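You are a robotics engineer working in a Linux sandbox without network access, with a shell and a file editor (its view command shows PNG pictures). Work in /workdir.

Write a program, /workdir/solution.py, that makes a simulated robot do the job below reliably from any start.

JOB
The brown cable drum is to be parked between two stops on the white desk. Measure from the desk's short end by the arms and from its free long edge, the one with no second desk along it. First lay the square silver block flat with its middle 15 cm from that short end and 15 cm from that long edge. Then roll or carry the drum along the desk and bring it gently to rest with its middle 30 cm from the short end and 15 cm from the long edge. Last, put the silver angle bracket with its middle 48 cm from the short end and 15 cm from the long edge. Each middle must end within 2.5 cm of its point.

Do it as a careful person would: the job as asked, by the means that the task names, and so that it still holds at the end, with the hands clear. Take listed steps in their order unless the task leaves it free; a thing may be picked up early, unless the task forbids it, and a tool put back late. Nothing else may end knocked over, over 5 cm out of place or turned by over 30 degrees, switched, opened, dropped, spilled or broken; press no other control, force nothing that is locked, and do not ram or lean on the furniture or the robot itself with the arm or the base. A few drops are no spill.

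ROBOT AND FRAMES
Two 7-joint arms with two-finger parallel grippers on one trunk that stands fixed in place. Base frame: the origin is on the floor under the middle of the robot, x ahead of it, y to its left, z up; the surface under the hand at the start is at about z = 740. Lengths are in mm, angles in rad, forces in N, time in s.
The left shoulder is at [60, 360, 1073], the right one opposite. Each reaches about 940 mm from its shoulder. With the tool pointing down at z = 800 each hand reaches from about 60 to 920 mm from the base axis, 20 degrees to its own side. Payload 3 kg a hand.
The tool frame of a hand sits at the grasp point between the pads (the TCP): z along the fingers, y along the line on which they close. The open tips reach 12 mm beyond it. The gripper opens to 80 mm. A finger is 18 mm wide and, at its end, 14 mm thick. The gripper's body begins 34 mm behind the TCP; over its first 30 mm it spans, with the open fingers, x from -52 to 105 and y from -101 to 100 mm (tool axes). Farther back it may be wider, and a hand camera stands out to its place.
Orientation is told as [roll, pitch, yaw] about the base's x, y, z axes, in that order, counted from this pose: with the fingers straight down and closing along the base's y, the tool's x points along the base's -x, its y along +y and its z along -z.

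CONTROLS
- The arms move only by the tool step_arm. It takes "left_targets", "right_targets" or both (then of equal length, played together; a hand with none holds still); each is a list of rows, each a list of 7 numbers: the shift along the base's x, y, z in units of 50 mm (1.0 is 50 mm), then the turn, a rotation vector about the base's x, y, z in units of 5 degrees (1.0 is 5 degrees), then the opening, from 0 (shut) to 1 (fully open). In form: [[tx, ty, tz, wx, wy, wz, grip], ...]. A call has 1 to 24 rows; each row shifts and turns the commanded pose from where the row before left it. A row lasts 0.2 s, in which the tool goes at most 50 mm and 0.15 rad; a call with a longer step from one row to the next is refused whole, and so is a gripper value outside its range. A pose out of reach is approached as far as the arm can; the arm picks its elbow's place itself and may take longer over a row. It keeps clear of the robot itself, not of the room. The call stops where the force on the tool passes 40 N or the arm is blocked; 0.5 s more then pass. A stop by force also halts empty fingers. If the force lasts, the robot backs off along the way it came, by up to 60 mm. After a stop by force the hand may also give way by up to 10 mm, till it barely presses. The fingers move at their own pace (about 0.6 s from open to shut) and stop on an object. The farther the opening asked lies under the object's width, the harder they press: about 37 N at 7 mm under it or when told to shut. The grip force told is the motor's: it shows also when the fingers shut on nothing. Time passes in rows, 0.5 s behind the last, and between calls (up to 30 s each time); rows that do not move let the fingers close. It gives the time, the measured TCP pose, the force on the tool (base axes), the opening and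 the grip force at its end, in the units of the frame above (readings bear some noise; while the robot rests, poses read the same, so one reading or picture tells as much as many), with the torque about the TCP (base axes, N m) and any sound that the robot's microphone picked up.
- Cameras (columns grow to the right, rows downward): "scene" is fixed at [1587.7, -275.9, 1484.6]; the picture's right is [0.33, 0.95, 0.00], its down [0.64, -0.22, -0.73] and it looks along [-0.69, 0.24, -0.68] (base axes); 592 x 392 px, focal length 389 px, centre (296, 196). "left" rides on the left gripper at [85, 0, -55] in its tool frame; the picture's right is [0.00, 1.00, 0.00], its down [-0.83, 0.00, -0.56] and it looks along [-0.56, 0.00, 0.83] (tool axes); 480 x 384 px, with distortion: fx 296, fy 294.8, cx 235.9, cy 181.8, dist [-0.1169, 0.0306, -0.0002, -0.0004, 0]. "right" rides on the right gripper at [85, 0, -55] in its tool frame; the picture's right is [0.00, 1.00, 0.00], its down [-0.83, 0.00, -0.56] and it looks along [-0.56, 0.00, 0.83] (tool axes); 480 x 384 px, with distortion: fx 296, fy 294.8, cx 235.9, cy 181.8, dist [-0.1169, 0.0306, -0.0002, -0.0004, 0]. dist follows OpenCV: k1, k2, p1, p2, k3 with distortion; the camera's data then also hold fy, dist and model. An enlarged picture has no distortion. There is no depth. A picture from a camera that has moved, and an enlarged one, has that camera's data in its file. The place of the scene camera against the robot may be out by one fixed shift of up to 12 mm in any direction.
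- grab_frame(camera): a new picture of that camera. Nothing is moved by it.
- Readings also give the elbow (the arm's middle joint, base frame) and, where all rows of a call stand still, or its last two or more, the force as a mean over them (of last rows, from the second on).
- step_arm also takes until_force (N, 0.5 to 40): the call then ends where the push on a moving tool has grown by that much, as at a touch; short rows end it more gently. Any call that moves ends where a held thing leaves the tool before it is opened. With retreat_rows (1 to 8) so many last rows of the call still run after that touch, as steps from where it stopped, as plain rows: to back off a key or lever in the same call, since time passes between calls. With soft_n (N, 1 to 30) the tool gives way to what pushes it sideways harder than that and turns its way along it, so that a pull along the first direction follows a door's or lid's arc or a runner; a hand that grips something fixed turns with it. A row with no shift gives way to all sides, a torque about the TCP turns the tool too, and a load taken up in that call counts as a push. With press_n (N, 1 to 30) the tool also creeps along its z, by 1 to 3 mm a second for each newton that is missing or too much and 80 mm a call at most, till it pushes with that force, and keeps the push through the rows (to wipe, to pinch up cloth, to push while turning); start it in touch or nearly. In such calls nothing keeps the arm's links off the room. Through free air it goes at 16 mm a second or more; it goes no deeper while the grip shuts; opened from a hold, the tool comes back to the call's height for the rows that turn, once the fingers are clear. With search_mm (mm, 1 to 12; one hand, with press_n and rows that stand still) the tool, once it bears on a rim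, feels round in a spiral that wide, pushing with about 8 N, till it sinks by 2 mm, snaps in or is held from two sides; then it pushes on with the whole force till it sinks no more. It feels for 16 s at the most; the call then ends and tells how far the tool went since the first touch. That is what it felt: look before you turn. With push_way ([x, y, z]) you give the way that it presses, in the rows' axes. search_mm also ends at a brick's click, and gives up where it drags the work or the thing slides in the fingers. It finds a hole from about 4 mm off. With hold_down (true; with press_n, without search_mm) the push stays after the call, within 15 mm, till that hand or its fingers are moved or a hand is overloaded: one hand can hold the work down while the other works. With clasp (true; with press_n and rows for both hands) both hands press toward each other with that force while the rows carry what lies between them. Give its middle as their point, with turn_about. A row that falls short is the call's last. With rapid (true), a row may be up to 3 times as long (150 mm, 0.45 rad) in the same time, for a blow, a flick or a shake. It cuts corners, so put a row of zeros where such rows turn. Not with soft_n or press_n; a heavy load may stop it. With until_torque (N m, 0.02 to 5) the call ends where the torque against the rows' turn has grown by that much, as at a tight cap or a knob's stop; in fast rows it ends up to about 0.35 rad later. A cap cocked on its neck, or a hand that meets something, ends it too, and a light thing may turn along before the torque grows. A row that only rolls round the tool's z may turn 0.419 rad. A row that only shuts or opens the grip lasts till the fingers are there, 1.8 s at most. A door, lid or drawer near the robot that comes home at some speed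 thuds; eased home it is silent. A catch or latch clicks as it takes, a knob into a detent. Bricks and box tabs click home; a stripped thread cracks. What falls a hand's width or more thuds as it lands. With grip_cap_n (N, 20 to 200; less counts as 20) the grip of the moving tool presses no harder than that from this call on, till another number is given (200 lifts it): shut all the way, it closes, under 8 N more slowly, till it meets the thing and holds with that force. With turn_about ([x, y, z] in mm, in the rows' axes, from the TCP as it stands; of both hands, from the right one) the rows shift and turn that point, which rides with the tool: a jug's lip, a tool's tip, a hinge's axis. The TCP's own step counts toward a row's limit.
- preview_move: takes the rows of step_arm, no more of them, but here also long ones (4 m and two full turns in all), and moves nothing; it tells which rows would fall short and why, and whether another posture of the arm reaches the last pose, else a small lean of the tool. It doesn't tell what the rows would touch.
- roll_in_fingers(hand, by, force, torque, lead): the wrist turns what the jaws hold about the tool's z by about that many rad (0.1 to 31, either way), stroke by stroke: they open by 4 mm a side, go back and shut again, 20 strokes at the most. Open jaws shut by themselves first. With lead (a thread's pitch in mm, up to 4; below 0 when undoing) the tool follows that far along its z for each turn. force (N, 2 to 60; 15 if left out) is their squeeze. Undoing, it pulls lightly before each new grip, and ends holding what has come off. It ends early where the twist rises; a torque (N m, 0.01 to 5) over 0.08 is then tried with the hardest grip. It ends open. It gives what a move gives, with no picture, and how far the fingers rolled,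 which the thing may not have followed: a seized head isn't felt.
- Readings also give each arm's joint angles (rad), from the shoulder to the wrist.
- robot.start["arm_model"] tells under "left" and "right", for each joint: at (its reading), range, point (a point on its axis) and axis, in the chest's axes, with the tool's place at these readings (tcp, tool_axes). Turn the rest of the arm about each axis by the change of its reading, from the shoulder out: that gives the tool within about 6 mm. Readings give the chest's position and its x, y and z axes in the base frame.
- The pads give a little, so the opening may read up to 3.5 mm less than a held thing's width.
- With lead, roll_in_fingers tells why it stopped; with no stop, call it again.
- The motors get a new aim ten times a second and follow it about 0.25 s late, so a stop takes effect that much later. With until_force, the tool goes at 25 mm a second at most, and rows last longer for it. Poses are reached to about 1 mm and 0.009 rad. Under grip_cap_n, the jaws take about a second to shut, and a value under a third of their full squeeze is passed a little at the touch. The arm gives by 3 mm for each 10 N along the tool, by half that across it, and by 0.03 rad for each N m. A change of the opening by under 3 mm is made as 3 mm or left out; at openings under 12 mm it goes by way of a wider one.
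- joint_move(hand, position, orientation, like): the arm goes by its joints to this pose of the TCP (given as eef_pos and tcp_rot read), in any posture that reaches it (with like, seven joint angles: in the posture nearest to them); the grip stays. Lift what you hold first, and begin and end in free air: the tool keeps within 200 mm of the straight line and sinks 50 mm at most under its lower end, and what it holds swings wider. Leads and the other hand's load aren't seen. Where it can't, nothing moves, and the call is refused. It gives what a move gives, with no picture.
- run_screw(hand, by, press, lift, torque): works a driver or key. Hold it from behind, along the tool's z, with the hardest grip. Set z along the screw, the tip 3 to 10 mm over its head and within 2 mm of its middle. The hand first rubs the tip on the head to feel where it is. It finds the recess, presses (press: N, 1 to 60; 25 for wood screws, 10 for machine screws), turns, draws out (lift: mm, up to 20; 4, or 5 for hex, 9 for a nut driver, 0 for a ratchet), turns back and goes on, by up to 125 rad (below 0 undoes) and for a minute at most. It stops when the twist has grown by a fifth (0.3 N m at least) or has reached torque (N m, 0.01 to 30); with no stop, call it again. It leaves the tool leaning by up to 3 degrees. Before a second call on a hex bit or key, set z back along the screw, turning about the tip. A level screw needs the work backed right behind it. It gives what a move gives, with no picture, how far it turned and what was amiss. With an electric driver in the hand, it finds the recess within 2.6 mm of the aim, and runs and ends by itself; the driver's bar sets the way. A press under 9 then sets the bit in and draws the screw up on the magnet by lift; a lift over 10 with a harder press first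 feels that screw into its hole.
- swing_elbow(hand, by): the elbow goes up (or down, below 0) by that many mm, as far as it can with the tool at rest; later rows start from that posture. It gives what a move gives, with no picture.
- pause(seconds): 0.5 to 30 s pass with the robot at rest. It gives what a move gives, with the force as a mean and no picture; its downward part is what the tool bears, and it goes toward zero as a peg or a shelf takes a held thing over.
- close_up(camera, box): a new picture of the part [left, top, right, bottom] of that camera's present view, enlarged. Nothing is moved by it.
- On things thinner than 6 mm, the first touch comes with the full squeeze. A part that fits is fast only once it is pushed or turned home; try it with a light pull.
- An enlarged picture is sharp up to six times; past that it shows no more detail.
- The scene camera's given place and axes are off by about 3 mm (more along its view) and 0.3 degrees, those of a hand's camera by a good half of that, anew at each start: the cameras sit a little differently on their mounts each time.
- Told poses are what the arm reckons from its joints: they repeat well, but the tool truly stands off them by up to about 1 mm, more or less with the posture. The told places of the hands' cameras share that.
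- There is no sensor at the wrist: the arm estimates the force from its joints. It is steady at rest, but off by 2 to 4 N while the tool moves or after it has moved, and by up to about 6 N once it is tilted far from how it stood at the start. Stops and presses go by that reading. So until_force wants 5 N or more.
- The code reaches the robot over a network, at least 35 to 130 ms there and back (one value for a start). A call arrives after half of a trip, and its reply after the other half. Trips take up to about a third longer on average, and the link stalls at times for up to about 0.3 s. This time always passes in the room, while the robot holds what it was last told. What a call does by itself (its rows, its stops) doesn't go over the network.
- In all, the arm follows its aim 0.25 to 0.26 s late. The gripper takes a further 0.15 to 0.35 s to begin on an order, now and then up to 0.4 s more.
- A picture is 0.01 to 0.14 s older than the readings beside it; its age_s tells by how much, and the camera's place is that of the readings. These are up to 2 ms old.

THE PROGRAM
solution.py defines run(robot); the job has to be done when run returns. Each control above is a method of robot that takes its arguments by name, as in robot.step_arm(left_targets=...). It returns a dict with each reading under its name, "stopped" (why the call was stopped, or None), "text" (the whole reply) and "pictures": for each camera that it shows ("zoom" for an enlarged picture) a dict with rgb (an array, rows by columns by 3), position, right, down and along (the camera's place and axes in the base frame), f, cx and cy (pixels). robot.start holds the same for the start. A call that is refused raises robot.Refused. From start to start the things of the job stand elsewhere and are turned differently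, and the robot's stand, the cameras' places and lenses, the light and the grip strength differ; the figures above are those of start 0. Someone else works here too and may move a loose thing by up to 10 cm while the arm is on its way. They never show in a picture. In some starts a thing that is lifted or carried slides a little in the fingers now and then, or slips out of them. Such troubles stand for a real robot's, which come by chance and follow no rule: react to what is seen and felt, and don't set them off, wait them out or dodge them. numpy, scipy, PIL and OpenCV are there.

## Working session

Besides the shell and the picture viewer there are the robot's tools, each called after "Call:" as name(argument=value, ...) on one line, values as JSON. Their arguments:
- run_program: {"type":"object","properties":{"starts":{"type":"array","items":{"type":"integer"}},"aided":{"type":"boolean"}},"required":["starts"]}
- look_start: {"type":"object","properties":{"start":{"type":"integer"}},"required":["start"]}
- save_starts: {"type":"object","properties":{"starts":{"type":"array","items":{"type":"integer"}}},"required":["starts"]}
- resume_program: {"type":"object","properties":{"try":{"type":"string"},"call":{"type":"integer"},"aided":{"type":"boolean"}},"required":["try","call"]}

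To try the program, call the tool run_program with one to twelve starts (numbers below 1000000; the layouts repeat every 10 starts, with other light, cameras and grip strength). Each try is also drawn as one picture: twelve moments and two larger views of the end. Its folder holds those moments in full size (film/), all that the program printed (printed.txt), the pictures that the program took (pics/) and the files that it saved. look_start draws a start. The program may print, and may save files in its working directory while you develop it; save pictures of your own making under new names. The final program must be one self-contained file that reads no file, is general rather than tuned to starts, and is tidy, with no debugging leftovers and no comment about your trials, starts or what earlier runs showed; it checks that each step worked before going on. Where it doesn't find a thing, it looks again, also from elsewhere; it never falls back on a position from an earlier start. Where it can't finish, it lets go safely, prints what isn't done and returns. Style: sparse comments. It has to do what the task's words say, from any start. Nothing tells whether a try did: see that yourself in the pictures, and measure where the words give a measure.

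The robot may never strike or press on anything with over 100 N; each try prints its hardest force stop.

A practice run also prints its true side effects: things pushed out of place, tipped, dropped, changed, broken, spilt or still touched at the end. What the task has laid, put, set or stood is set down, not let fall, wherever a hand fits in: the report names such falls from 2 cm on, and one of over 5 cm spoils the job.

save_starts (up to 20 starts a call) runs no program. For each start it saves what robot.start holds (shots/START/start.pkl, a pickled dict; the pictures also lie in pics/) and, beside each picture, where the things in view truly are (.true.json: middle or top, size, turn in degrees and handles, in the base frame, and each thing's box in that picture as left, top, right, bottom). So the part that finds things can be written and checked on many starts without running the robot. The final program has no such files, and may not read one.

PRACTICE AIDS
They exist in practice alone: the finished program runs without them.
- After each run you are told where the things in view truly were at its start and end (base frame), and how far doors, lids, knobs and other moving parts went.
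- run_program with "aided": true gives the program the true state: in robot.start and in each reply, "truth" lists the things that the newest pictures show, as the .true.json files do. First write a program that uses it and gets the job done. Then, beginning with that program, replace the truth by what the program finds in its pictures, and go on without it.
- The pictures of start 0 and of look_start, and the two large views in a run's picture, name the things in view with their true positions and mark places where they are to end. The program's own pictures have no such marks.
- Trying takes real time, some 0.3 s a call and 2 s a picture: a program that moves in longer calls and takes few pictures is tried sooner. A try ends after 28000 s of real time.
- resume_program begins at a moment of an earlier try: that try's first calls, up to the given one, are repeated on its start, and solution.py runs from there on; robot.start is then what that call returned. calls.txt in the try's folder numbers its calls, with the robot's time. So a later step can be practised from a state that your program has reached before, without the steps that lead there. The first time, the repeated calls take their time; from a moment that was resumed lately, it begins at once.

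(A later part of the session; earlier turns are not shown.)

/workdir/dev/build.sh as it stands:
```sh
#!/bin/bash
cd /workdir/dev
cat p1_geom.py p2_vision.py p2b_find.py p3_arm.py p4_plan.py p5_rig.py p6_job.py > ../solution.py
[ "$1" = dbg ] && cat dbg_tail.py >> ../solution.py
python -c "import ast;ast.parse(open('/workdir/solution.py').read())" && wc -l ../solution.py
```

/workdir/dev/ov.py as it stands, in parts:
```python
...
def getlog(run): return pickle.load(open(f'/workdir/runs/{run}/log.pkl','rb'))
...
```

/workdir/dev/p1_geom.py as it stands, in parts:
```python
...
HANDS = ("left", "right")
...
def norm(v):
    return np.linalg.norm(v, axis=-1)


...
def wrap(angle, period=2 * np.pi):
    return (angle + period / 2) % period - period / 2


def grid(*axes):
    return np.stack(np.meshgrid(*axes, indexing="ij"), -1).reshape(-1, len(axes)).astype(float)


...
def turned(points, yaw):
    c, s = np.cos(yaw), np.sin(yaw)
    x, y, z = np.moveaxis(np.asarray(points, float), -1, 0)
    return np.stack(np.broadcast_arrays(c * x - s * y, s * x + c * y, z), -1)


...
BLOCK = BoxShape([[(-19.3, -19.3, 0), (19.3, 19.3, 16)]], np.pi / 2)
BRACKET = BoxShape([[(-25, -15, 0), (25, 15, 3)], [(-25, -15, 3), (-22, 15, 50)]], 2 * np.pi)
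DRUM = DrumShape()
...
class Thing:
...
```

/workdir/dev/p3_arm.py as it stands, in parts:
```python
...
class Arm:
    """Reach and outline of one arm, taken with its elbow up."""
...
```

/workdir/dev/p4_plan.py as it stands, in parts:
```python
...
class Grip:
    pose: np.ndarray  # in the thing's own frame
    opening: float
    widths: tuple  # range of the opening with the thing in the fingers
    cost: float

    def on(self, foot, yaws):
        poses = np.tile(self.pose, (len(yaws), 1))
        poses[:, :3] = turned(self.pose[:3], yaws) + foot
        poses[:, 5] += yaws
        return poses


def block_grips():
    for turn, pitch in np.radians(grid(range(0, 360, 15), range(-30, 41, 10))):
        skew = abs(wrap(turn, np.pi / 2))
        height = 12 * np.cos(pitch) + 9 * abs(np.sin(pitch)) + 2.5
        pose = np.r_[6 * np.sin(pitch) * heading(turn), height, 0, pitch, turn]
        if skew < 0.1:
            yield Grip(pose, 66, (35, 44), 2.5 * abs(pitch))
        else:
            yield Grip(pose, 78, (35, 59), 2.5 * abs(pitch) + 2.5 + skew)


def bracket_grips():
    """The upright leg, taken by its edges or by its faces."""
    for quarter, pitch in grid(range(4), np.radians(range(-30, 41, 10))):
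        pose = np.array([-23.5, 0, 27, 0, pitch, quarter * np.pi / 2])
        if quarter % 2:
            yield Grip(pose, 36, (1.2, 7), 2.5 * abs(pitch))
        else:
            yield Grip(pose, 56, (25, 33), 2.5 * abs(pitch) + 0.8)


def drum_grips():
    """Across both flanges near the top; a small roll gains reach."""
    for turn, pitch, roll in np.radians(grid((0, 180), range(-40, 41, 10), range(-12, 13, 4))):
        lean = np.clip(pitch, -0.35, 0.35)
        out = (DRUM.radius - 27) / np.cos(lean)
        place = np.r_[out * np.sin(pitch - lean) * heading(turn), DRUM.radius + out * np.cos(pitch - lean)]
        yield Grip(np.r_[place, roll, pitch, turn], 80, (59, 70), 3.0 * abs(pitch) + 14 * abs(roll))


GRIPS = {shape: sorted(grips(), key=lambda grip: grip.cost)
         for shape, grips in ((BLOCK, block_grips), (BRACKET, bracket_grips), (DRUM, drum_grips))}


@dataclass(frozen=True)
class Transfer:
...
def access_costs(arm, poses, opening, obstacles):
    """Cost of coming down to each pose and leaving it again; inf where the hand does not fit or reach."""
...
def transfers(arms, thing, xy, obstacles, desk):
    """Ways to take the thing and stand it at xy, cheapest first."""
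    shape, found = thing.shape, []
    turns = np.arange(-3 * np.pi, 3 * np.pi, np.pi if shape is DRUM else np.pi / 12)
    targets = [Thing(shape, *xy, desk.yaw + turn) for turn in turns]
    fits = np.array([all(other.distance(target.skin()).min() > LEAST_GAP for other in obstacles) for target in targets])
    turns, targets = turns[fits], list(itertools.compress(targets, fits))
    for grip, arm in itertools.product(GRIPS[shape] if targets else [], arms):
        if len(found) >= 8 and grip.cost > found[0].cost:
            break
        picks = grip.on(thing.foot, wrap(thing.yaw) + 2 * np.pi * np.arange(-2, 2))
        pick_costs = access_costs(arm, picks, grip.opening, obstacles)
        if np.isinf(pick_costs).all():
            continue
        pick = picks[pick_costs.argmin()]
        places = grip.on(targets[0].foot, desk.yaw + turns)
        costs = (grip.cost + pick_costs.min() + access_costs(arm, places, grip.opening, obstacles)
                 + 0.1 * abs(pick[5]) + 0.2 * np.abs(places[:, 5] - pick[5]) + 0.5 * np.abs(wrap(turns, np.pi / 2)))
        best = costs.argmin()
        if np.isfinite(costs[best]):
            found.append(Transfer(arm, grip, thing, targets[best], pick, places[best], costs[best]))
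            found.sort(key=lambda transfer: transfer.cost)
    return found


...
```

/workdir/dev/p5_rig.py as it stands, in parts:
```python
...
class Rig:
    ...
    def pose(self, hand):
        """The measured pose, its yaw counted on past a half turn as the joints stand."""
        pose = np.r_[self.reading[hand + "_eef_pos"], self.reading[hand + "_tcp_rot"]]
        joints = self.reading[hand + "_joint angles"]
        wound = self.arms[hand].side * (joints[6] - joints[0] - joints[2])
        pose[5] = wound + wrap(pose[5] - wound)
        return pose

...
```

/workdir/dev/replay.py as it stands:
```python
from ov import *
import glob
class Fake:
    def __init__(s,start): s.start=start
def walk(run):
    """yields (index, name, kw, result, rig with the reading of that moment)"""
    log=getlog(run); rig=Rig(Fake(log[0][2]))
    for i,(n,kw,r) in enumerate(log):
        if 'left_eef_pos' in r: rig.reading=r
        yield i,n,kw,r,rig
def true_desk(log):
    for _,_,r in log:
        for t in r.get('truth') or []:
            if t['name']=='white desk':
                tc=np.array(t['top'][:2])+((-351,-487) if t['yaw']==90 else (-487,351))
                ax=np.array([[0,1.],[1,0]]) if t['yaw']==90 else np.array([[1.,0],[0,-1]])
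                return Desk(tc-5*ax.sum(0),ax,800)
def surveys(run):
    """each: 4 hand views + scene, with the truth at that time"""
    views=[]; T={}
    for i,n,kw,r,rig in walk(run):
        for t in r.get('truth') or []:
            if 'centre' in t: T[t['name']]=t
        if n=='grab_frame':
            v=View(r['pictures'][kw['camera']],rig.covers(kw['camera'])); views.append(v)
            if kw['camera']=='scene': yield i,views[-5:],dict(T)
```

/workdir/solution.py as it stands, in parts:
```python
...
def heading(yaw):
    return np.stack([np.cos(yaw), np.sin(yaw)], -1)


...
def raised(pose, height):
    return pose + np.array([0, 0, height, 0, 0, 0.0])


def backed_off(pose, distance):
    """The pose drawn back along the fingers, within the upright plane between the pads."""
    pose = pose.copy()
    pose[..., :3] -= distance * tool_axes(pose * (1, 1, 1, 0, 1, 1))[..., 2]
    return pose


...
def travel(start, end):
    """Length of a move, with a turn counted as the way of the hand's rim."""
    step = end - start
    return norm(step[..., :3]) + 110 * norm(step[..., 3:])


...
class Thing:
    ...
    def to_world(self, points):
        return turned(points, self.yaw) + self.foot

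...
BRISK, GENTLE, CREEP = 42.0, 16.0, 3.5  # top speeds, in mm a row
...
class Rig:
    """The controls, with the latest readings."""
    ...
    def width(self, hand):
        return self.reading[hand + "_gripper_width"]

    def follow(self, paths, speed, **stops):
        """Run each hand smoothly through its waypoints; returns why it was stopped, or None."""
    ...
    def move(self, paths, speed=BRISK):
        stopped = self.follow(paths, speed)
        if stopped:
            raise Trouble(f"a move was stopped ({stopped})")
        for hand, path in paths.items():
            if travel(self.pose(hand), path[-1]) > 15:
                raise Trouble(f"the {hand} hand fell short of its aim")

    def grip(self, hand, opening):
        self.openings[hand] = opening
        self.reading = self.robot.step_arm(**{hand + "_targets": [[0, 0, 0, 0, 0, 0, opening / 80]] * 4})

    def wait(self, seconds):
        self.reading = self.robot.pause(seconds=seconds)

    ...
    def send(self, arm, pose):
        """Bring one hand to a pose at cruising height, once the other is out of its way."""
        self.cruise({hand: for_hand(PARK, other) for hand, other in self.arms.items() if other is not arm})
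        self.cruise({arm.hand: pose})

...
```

```bash
cd /workdir/dev && sed -i 's/for turn, pitch in np.radians(grid(range(0, 360, 15), range(-30, 41, 10)))/for turn, pitch in np.radians(grid(range(0, 360, 15), range(-40, 51, 10)))/; s/for quarter, pitch in grid(range(4), np.radians(range(-30, 41, 10)))/for quarter, pitch in grid(range(4), np.radians(range(-50, 51, 10)))/' p4_plan.py && (OMP_NUM_THREADS=1 timeout 570 python t_rand.py all 200 100 > r_all1.txt &  OMP_NUM_THREADS=1 timeout 570 python t_rand.py all 300 100 > r_all2.txt; wait); wc -l r_all?.txt; grep -h "FAIL\|LOOP\|\*" r_all?.txt
```

```text
  57 r_all1.txt
  45 r_all2.txt
 102 total
202 bl0 dr0 FAIL the bracket to  {'block': (734.0, -51.0, 373), 'drum': (581.0, -467.0, 17), 'bracket': (940.0, -126.0, 113)} 18s
203 bl1 FAIL the drum to its {'block': (745.0, 1.0, 406), 'drum': (928.0, 71.0, 80), 'bracket': (681.0, 192.0, 297)} 29s
205 dr*5 bl3 dr6 br1 39s
206 FAIL the block to it {'block': (864.0, -86.0, 344), 'drum': (899.0, 83.0, 85), 'bracket': (642.0, 165.0, 307)} 9s
208 bl0 dr1 FAIL the bracket to  {'block': (514.0, -192.0, -17), 'drum': (818.0, -118.0, -7), 'bracket': (875.0, -72.0, 301)} 25s
212 bl0 dr0 FAIL the bracket to  {'block': (535.0, -112.0, 239), 'drum': (645.0, -261.0, -2), 'bracket': (1017.0, -200.0, 124)} 49s
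213 bl0 FAIL the drum to its {'block': (619.0, -3.0, 222), 'drum': (889.0, 155.0, 69), 'bracket': (788.0, 402.0, 355)} 21s
216 FAIL the block to it {'block': (891.0, -24.0, 333), 'drum': (906.0, 244.0, 87), 'bracket': (821.0, 519.0, 233)} 6s
219 bl1 FAIL the drum to its {'block': (457.0, -246.0, 156), 'drum': (1107.0, -491.0, -4), 'bracket': (587.0, -43.0, 443)} 40s
224 dr*0 bl0 dr0 br2 12s
233 bl*4 bl4 FAIL the drum to its {'block': (725.0, 203.0, 105), 'drum': (970.0, 113.0, 102), 'bracket': (672.0, 241.0, 333)} 19s
234 bl0 dr0 dr*0 br*2 dr0 br3 54s
235 FAIL the block to it {'block': (915.0, 117.0, 169), 'drum': (762.0, -130.0, 70), 'bracket': (672.0, 313.0, 300)} 12s
241 dr*3 bl1 dr3 br1 13s
242 bl0 dr0 FAIL the bracket to  {'block': (457.0, -155.0, 214), 'drum': (532.0, -549.0, 2), 'bracket': (972.0, -83.0, 185)} 21s
243 bl3 FAIL the drum to its {'block': (637.0, 103.0, 356), 'drum': (942.0, 179.0, 82), 'bracket': (595.0, 142.0, 436)} 14s
244 bl0 dr0 FAIL the bracket to  {'block': (416.0, 46.0, -23), 'drum': (685.0, 71.0, 4), 'bracket': (890.0, 84.0, 424)} 10s
245 bl0 FAIL the drum to its {'block': (692.0, 43.0, 175), 'drum': (880.0, 60.0, 71), 'bracket': (668.0, 351.0, 149)} 31s
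246 bl1 FAIL the drum to its {'block': (804.0, -121.0, 258), 'drum': (996.0, 112.0, 81), 'bracket': (861.0, 254.0, 107)} 44s
253 bl0 FAIL the drum to its {'block': (602.0, 74.0, 93), 'drum': (1025.0, 124.0, 76), 'bracket': (741.0, 316.0, 325)} 14s
254 dr*0 bl1 dr0 br3 29s
302 bl0 dr0 FAIL the bracket to  {'block': (569.0, -44.0, 446), 'drum': (599.0, -402.0, 20), 'bracket': (988.0, -129.0, 371)} 16s
307 bl*6 bl1 dr0 br2 30s
308 dr*1 bl0 dr1 br2 22s
311 dr*2 bl0 dr2 br1 13s
313 bl0 FAIL the drum to its {'block': (626.0, -134.0, 190), 'drum': (955.0, 19.0, 92), 'bracket': (799.0, 223.0, 342)} 33s
315 bl*5 bl2 dr2 br1 4s
316 FAIL the block to it {'block': (795.0, 35.0, 265), 'drum': (861.0, 115.0, 77), 'bracket': (698.0, 278.0, 423)} 11s
321 dr*0 bl8 dr0 br0 13s
323 bl2 FAIL the drum to its {'block': (676.0, 172.0, 443), 'drum': (1022.0, 183.0, 95), 'bracket': (768.0, 337.0, 280)} 11s
325 bl0 FAIL the drum to its {'block': (681.0, 66.0, 169), 'drum': (999.0, 29.0, 68), 'bracket': (681.0, 341.0, 56)} 11s
326 bl0 FAIL the drum to its {'block': (741.0, -138.0, 215), 'drum': (950.0, 163.0, 109), 'bracket': (676.0, 390.0, 180)} 21s
328 dr*1 bl0 dr1 br3 13s
329 bl0 FAIL the drum to its {'block': (660.0, -206.0, -94), 'drum': (988.0, -509.0, -10), 'bracket': (548.0, -109.0, 364)} 65s
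331 dr*5 bl1 dr2 br1 16s
334 bl6 dr0 FAIL the bracket to  {'block': (507.0, 11.0, -138), 'drum': (662.0, -24.0, -1), 'bracket': (867.0, 68.0, 508)} 63s
336 bl0 FAIL the drum to its {'block': (785.0, -170.0, 330), 'drum': (891.0, 24.0, 88), 'bracket': (739.0, 373.0, 173)} 30s
338 bl0 dr0 FAIL the bracket to  {'block': (541.0, 17.0, 93), 'drum': (552.0, -190.0, 2), 'bracket': (912.0, -2.0, 493)} 92s
343 bl2 FAIL the drum to its {'block': (638.0, 169.0, 166), 'drum': (1014.0, 60.0, 93), 'bracket': (680.0, 212.0, 261)} 13s
344 dr*0 bl0 dr0 br2 11s
```

```bash
cd /workdir/dev && cat > t_reach.py <<'EOF'
from ov import *
log=getlog('014_start53'); arms=[Arm(h,log[0][2]) for h in HANDS]
a=arms[0]; print(a.shoulder,a.upper,a.fore,a.wrist_offset,a.wrist_height)
def best(t):
    for g in GRIPS[t.shape]:
        picks=g.on(t.foot,wrap(t.yaw)+2*np.pi*np.arange(-1,2))
        c=access_costs(a,picks,g.opening,[])
        if np.isfinite(c).any(): return g
for shape,yaws in ((DRUM,(90,0)),(BLOCK,(0,45)),(BRACKET,(0,90,180))):
  for yaw in yaws:
    line=[]
    for y in (0,100,200,360,500):
        lo,hi=600,1100
        while hi-lo>4:
            m=(lo+hi)/2
            g=best(Thing(shape,m,y,np.radians(yaw)))
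            if g: lo,gg=m,g
            else: hi=m
        t=Thing(shape,lo,y)
        line.append(f"y{y}: x{lo:.0f} d3={norm(t.middle-a.shoulder):.0f} dh={norm(t.xy-a.shoulder[:2]):.0f} {np.degrees(gg.pose[3:5]).round().astype(int).tolist()}")
    print(type(shape).__name__,shape.height,yaw,' | '.join(line))
import glob
print([ (p.split('/')[3],np.round(getlog(p.split('/')[3])[0][2]['chest position']).tolist()) for p in sorted(glob.glob('/workdir/runs/014*/log.pkl'))])
EOF
python t_reach.py; grep -h "PLAN drum" ../runs/014_start5[36]/notes.txt ../runs/014_start46/notes.txt | cut -c1-200
```

```text
[  59.956  359.924 1072.9  ] 326.5924983829237 392.7554200771773 88.09380847700308 206.99735
DrumShape 196.0 90 y0: x862 d3=910 dh=879 [-12, 40] | y100: x885 d3=896 dh=865 [-12, 40] | y200: x893 d3=880 dh=848 [-12, 30] | y360: x893 d3=865 dh=833 [-12, 0] | y500: x893 d3=877 dh=845 [-12, -20]
DrumShape 196.0 0 y0: x920 d3=962 dh=933 [-12, -40] | y100: x955 d3=962 dh=932 [-8, -40] | y200: x979 d3=962 dh=933 [-4, -40] | y360: x991 d3=960 dh=931 [0, -40] | y500: x983 d3=963 dh=933 [4, -40]
BoxShape 16.0 0 y0: x862 d3=937 dh=879 [0, 40] | y100: x893 d3=931 dh=873 [0, 40] | y200: x920 d3=933 dh=875 [0, 40] | y360: x936 d3=934 dh=876 [0, 40] | y500: x928 d3=937 dh=879 [0, 40]
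BoxShape 16.0 45 y0: x862 d3=937 dh=879 [0, 40] | y100: x893 d3=931 dh=873 [0, 40] | y200: x920 d3=933 dh=875 [0, 40] | y360: x936 d3=934 dh=876 [0, 40] | y500: x928 d3=937 dh=879 [0, 40]
BoxShape 50.0 0 y0: x873 d3=941 dh=890 [0, 40] | y100: x916 d3=947 dh=895 [0, 40] | y200: x944 d3=949 dh=898 [0, 40] | y360: x952 d3=943 dh=892 [0, 30] | y500: x920 d3=924 dh=872 [0, -20]
BoxShape 50.0 90 y0: x838 d3=911 dh=858 [0, 40] | y100: x885 d3=918 dh=865 [0, 40] | y200: x916 d3=924 dh=871 [0, 40] | y360: x928 d3=921 dh=868 [0, 30] | y500: x901 d3=906 dh=852 [0, 20]
BoxShape 50.0 180 y0: x827 d3=901 dh=847 [0, 40] | y100: x870 d3=904 dh=850 [0, 40] | y200: x897 d3=906 dh=852 [0, 40] | y360: x905 d3=899 dh=845 [0, 30] | y500: x873 d3=881 dh=825 [0, 20]
[('014_start37', [0.0, 0.0, 1073.0]), ('014_start46', [-0.0, -0.0, 1073.0]), ('014_start49', [0.0, -0.0, 1073.0]), ('014_start50', [-0.0, -0.0, 1073.0]), ('014_start51', [-0.0, -0.0, 1073.0]), ('014_start52', [0.0, 0.0, 1073.0]), ('014_start53', [0.0, -0.0, 1073.0]), ('014_start54', [0.0, -0.0, 1073.0]), ('014_start55', [-0.0, 0.0, 1073.0]), ('014_start56', [-0.0, 0.0, 1073.0]), ('014_start57', [-0.0, -0.0, 1073.0]), ('014_start58', [-0.0, -0.0, 1073.0])]
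  PLAN drum left open=80 pick=[846.0, 157.0, 912.0] [0.0, -30.0, -90.0] place=[695.0, -171.0, 912.0] [0.0, -30.0, -90.0] via=[] cost=2.4 clutter=[[940.0, -110.0]] corner=[540.2, -489.8] yaw=90.1
  PLAN drum left open=80 pick=[851.0, 126.0, 909.0] [0.0, -40.0, -89.0] place=[691.0, -164.0, 909.0] [0.0, -40.0, -90.0] via=[] cost=3.1 clutter=[[939.0, -146.0]] corner=[537.7, -495.3] yaw=90.2
  PLAN drum left open=80 pick=[851.0, 126.0, 909.0] [0.0, -40.0, -89.0] place=[691.0, -164.0, 909.0] [0.0, -40.0, -90.0] via=[] cost=3.1 clutter=[[939.0, -146.0]] corner=[537.7, -495.3] yaw=90.2
  PLAN drum left open=80 pick=[855.0, 118.0, 912.0] [4.0, -30.0, -90.0] place=[696.0, -171.0, 912.0] [4.0, -30.0, -90.0] via=[] cost=3.5 clutter=[[975.0, -135.0]] corner=[541.2, -488.7] yaw=90.0
  PLAN drum left open=80 pick=[851.0, 123.0, 909.0] [0.0, -40.0, -89.0] place=[696.0, -158.0, 909.0] [0.0, -40.0, -90.0] via=[] cost=3.1 clutter=[[975.0, -135.0]] corner=[541.2, -488.7] yaw=90.0
```

```bash
cd /workdir/dev && cat > exp_fl.py <<'EOF'


def run(robot):
    rig = Rig(robot); hand = 'right'; arm = rig.arms[hand]; out = []
    def tr(r=None):
        return [t for t in (r or rig.reading)['truth'] if t['name'] == 'cable drum'][0]
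    def s(r=None):
        t = tr(r); d = np.subtract(t['centre'], [*home, 838])
        return f"{d @ np.r_[heading(yaw), 0]:.0f}/{d @ np.r_[heading(yaw + np.pi / 2), 0]:.0f},z{d[2]:.0f},t{t['tilt']},y{t['yaw']:.0f} F={rig.reading[hand+'_wrist_force'][2]} w={rig.width(hand)}"
    rig.reading = robot.pause(seconds=0.5)
    t = tr(); home = np.array(t['centre'][:2]); yaw = np.radians(t['yaw'])
    rig.send(arm, np.r_[home, 1000, 0, 0, yaw])
    for side, depth, roll, pitch, opening, unroll in [(29.5, 7, 0, 0, 24, 0), (29.5, 7, 0, 30, 24, 0), (29.5, 7, 8, 0, 24, 0), (29.5, 7, 8, 0, 24, 1), (29.5, 7, 16, 0, 24, 1), (29.5, 7, -16, 0, 24, 1),
                                             (0, 27, 8, 0, 80, 0), (0, 27, 12, 0, 80, 0), (0, 27, 12, 0, 80, 1)]:
        t = tr(); yaw = np.radians(t['yaw']); roll, pitch = np.radians([roll, pitch])
        th = Thing(DRUM, *t['centre'][:2], yaw)
        pick = np.r_[th.to_world(np.array([(98 - depth) * np.sin(pitch), side, 98 + (98 - depth) * np.cos(pitch)])), roll, pitch, yaw]
        line = f"side={side} roll={np.degrees(roll):.0f} pitch={np.degrees(pitch):.0f} un={unroll} {s()}"
        try:
            rig.openings[hand] = opening
            rig.move({hand: [backed_off(pick, 55)]}); rig.follow({hand: [pick]}, GENTLE, until_force=10)
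            line += f"\n   short {travel(rig.pose(hand), pick):.1f} {s()}"
            rig.grip(hand, 0); line += "\n   grip " + s()
            rig.follow({hand: [raised(pick, 25)]}, GENTLE); line += " | lift " + s()
            rig.follow({hand: [raised(pick, 25) + (-60, 0, 0, 0, 0, 0), raised(pick, 25)]}, GENTLE); line += " | moved " + s()
            place = pick * (1, 1, 1, 1 - unroll, 1, 1)
            rig.follow({hand: [raised(place, 25)]}, GENTLE); line += " | over " + s()
            rig.follow({hand: [raised(place, -12)]}, CREEP, until_force=6); line += f"\n   down {rig.pose(hand)[2] - place[2]:.1f} " + s()
            rig.grip(hand, opening); line += " | open " + s()
            rig.follow({hand: [backed_off(rig.pose(hand), 55)]}, GENTLE)
            rig.wait(2); line += " | rest " + s()
        finally:
            out.append(line)
            open('notes.txt', 'w').write('\n'.join(out) + '\n')
EOF
./build.sh && cat exp_fl.py >> ../solution.py
```

```text
1255 ../solution.py
```

Call:
run_program(starts=[42,50], aided=true)

```text
start 42: the program ran to its end; ended at 194 s after 93 calls; force stops 0; side effects: none; picture: runs/015_start42/film.png
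truly, at the start (base frame, mm): motor mount block middle [571.0, 15.0, 748.0], turned 46.0 degrees; white desk top [700.0, -250.0, 740.0], turned 0.0 degrees; cable drum middle [617.0, -363.0, 838.0], turned 0.0 degrees; angle bracket middle [861.0, -183.0, 765.0], turned -62.0 degrees; nylon gear middle [383.0, -300.0, 747.0], turned 0.0 degrees
truly, at the end (base frame, mm): motor mount block middle [571.0, 15.0, 748.0], turned 46.0 degrees; white desk top [700.0, -250.0, 740.0], turned 0.0 degrees; cable drum middle [622.0, -366.0, 840.0], turned 0.0 degrees; angle bracket middle [861.0, -183.0, 765.0], turned -62.0 degrees

start 50: the program crashed; ended at 31 s after 14 calls; force stops 0; side effects: none; picture: runs/015_start50/film.png
truly, at the start (base frame, mm): motor mount block middle [622.0, -146.0, 748.0], turned -13.0 degrees; white desk top [900.0, 100.0, 740.0], turned 90.0 degrees; cable drum middle [707.0, 99.0, 838.0], turned 90.0 degrees; angle bracket middle [649.0, 286.0, 765.0], turned 135.0 degrees
truly, at the end (base frame, mm): motor mount block middle [622.0, -146.0, 748.0], turned -13.0 degrees; white desk top [900.0, 100.0, 740.0], turned 90.0 degrees; cable drum middle [708.0, 98.0, 838.0], turned 90.0 degrees; angle bracket middle [649.0, 286.0, 765.0], turned 135.0 degrees
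Traceback (most recent call last):
  File "solution.py", line 1276, in run
    rig.move({hand: [backed_off(pick, 55)]}); rig.follow({hand: [pick]}, GENTLE, until_force=10)
    ~~~~~~~~^^^^^^^^^^^^^^^^^^^^^^^^^^^^^^^^
  File "solution.py", line 865, in move
    raise Trouble(f"the {hand} hand fell short of its aim")
<run_path>.Trouble: the right hand fell short of its aim
```

```bash
cd /workdir/dev && ./build.sh; cat ../runs/015_start42/notes.txt ../runs/015_start50/notes.txt
```

```text
1255 ../solution.py
side=29.5 roll=0 pitch=0 un=0 0/0,z0,t0,y0 F=-1.9 w=79.9
   short 0.9 0/0,z0,t0,y0 F=-0.6 w=23.5
   grip 0/-1,z0,t0,y0 F=-0.9 w=3.7 | lift 0/0,z25,t0,y0 F=-5.1 w=3.7 | moved 1/-1,z25,t0,y0 F=-6.8 w=3.7 | over 0/-1,z26,t0,y0 F=-6.8 w=3.7
   down 0.1 0/1,z0,t0,y0 F=-4.3 w=3.7 | open 0/1,z0,t0,y0 F=-1.1 w=23.8 | rest 0/1,z0,t0,y0 F=-1.4 w=23.8
side=29.5 roll=0 pitch=30 un=0 0/1,z0,t0,y0 F=-1.4 w=23.8
   short 2.2 0/1,z0,t0,y0 F=-0.2 w=23.8
   grip 0/1,z0,t0,y0 F=-0.2 w=3.7 | lift 0/1,z24,t0,y0 F=-5.1 w=3.7 | moved -1/-1,z24,t0,y0 F=-5.2 w=3.7 | over -1/1,z24,t0,y0 F=-4.4 w=3.7
   down 1.1 0/0,z0,t0,y0 F=-1.6 w=3.7 | open 1/0,z0,t0,y0 F=1.1 w=23.8 | rest 1/0,z0,t0,y0 F=-1.7 w=23.8
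side=29.5 roll=8 pitch=0 un=0 1/0,z0,t0,y0 F=-1.7 w=23.8
   short 1.3 1/0,z0,t0,y0 F=-1.6 w=23.8
   grip 1/0,z1,t1,y0 F=0.2 w=5.4 | lift 1/15,z22,t9,y0 F=-5.3 w=3.7 | moved 1/13,z23,t8,y0 F=-4.2 w=3.7 | over 2/12,z23,t8,y0 F=-5.0 w=3.7
   down 5.4 1/12,z4,t8,y0 F=-2.3 w=3.7 | open 1/18,z3,t5,y0 F=0.6 w=24.1 | rest 1/27,z2,t0,y0 F=-1.9 w=23.8
side=29.5 roll=8 pitch=0 un=1 1/27,z2,t0,y0 F=-1.9 w=23.8
   short 0.8 1/27,z0,t0,y0 F=-0.1 w=23.8
   grip 1/27,z1,t1,y0 F=0.3 w=5.4 | lift 1/42,z21,t9,y0 F=-6.6 w=3.7 | moved 2/40,z22,t8,y0 F=-5.5 w=3.7 | over 2/26,z25,t0,y0 F=-6.0 w=3.7
   down -0.1 2/26,z0,t0,y0 F=-4.1 w=3.7 | open 2/26,z0,t0,y0 F=-0.7 w=23.8 | rest 2/26,z0,t0,y0 F=-1.4 w=23.8
side=29.5 roll=16 pitch=0 un=1 2/26,z0,t0,y0 F=-1.4 w=23.8
   short 2.1 2/26,z0,t0,y0 F=1.4 w=23.8
   grip 2/25,z0,t1,y0 F=3.0 w=7.8 | lift 1/56,z17,t18,y0 F=-6.1 w=3.7 | moved 3/51,z18,t16,y0 F=-5.0 w=3.7 | over 3/26,z23,t0,y0 F=-5.2 w=3.7
   down 2.0 3/25,z0,t0,y0 F=-5.0 w=3.7 | open 3/25,z0,t0,y0 F=-1.8 w=23.8 | rest 3/25,z0,t0,y0 F=-2.8 w=23.8
side=29.5 roll=-16 pitch=0 un=1 3/25,z0,t0,y0 F=-2.8 w=23.8
   short 1.5 3/25,z0,t0,y0 F=-2.3 w=23.8
   grip 3/0,z10,t16,y0 F=-2.6 w=3.7 | lift 4/0,z37,t16,y0 F=-6.9 w=3.7 | moved 3/0,z35,t16,y0 F=-6.5 w=3.7 | over 4/25,z23,t0,y0 F=-6.9 w=3.7
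   down 1.3 4/26,z0,t0,y0 F=-4.6 w=3.7 | open 4/26,z0,t0,y0 F=-1.9 w=23.8 | rest 4/26,z0,t0,y0 F=-2.9 w=23.8
side=0 roll=8 pitch=0 un=0 4/26,z0,t0,y0 F=-2.9 w=23.8
   short 0.7 4/26,z0,t0,y0 F=-0.4 w=79.9
   grip 4/26,z0,t0,y0 F=-1.7 w=66.6 | lift 4/26,z24,t0,y0 F=-7.5 w=66.6 | moved 4/26,z26,t0,y0 F=-7.7 w=66.6 | over 4/26,z25,t0,y0 F=-6.9 w=66.6
   down 0.1 5/26,z0,t0,y0 F=-4.1 w=66.6 | open 5/26,z0,t0,y0 F=-0.7 w=79.6 | rest 5/26,z0,t0,y0 F=-2.6 w=79.6
side=0 roll=12 pitch=0 un=0 5/26,z0,t0,y0 F=-2.6 w=79.6
   short 2.0 5/26,z0,t0,y0 F=-0.6 w=79.6
   grip 5/26,z0,t0,y0 F=-0.7 w=68.7 | lift 6/28,z26,t2,y0 F=-5.8 w=68.0 | moved 6/28,z25,t1,y0 F=-5.5 w=68.0 | over 5/28,z26,t1,y0 F=-5.8 w=68.0
   down 0.0 6/28,z1,t1,y0 F=-3.9 w=68.0 | open 6/29,z0,t0,y0 F=-1.6 w=79.9 | rest 6/29,z0,t0,y0 F=-4.1 w=79.9
side=0 roll=12 pitch=0 un=1 6/29,z0,t0,y0 F=-4.1 w=79.9
   short 0.9 6/29,z0,t0,y0 F=-1.8 w=79.9
   grip 6/29,z0,t0,y0 F=-1.0 w=68.7 | lift 5/31,z25,t2,y0 F=-5.5 w=68.0 | moved 5/30,z24,t1,y0 F=-5.7 w=68.0 | over 6/17,z24,t10,y0 F=-5.8 w=67.7
   down 4.0 5/17,z4,t10,y0 F=-3.7 w=67.7 | open 5/13,z4,t8,y0 F=-0.2 w=79.9 | rest 5/-3,z2,t0,y0 F=-4.0 w=79.9
side=29.5 roll=0 pitch=0 un=0 0/0,z0,t0,y90 F=0.0 w=79.9
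   short 0.7 0/0,z0,t0,y90 F=-0.5 w=23.8
   grip 0/0,z0,t0,y90 F=-0.4 w=4.0 | lift -1/1,z25,t1,y90 F=-5.8 w=4.0 | moved 1/0,z25,t0,y90 F=-3.6 w=4.0 | over 0/-1,z25,t0,y90 F=-4.9 w=4.0
   down -0.3 0/-1,z0,t0,y90 F=-2.3 w=4.0 | open -1/-1,z0,t0,y90 F=-0.3 w=23.8 | rest -1/-1,z0,t0,y90 F=-1.8 w=23.8
side=29.5 roll=0 pitch=30 un=0 -1/-1,z0,t0,y90 F=-1.8 w=23.8
```

```bash
cd /workdir/dev && python - <<'EOF'
s=open('p4_plan.py').read()
s=s.replace('''    cost: float

    def on(self, foot, yaws):
        poses = np.tile(self.pose, (len(yaws), 1))
''','''    cost: float
    tilts: bool = False  # the thing takes on the hand's roll, so it is set down with none

    def on(self, foot, yaws):
        poses = np.tile(self.pose, (len(yaws), 1))
''')
old=s[s.index('def drum_grips'):s.index('GRIPS = {')]
s=s.replace(old,'''def drum_grips():
    """Across both flanges near the top or, at the end of the reach, on the nearer flange."""
    for turn, pitch, roll in np.radians(grid((0, 180), range(-40, 41, 10), range(-12, 13, 4))):
        lean = np.clip(pitch, -0.35, 0.35)
        out = (DRUM.radius - 27) / np.cos(lean)
        place = turned([out * np.sin(pitch - lean), 0, DRUM.radius + out * np.cos(pitch - lean)], turn)
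        yield Grip(np.r_[place, roll, pitch, turn], 80, (59, 70), 3.0 * abs(pitch) + 14 * abs(roll))
    for turn, pitch, roll in np.radians(grid((0, 180), range(-30, 31, 10), (-14, -7, 7, 14))):
        out, side = DRUM.radius - 7, -np.sign(roll) * (DRUM.half_width - DRUM.flange / 2)
        place = turned([out * np.sin(pitch), side, DRUM.radius + out * np.cos(pitch)], turn)
        yield Grip(np.r_[place, roll, pitch, turn], 30, (2, 10), 5 + 3.0 * abs(pitch) + 14 * abs(roll), tilts=True)


''')
s=s.replace('''        places = grip.on(targets[0].foot, desk.yaw + turns)
''','''        places = grip.on(targets[0].foot, desk.yaw + turns)
        places[:, 3] *= not grip.tilts
''')
open('p4_plan.py','w').write(s)
EOF
python t_reach.py | sed -n 2,3p; for s in 203 213 233 243 245 313 316 326 336; do OMP_NUM_THREADS=1 python t_rand.py all $s 1; done
```

```text
DrumShape 196.0 90 y0: x901 d3=944 dh=915 [-14, 30] | y100: x920 d3=929 dh=899 [-14, 30] | y200: x932 d3=917 dh=887 [-14, 30] | y360: x928 d3=899 dh=868 [-14, 0] | y500: x928 d3=910 dh=879 [-14, -20]
DrumShape 196.0 0 y0: x936 d3=976 dh=947 [-14, -30] | y100: x967 d3=973 dh=944 [-14, -30] | y200: x987 d3=969 dh=940 [-7, -30] | y360: x991 d3=960 dh=931 [0, -40] | y500: x987 d3=966 dh=937 [7, -30]
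203 bl1 FAIL the drum to its {'block': (745.0, 1.0, 406), 'drum': (928.0, 71.0, 80), 'bracket': (681.0, 192.0, 297)} 30s
213 bl0 dr10 br0 1s
233 bl*4 bl4 FAIL the drum to its {'block': (725.0, 203.0, 105), 'drum': (970.0, 113.0, 102), 'bracket': (672.0, 241.0, 333)} 20s
243 bl3 FAIL the drum to its {'block': (637.0, 103.0, 356), 'drum': (942.0, 179.0, 82), 'bracket': (595.0, 142.0, 436)} 17s
245 bl0 dr9 br1 1s
313 bl0 FAIL the drum to its {'block': (626.0, -134.0, 190), 'drum': (955.0, 19.0, 92), 'bracket': (799.0, 223.0, 342)} 42s
316 dr*8 bl4 dr3 br1 11s
326 bl0 dr11 br0 1s
336 bl0 dr10 br0 1s
```

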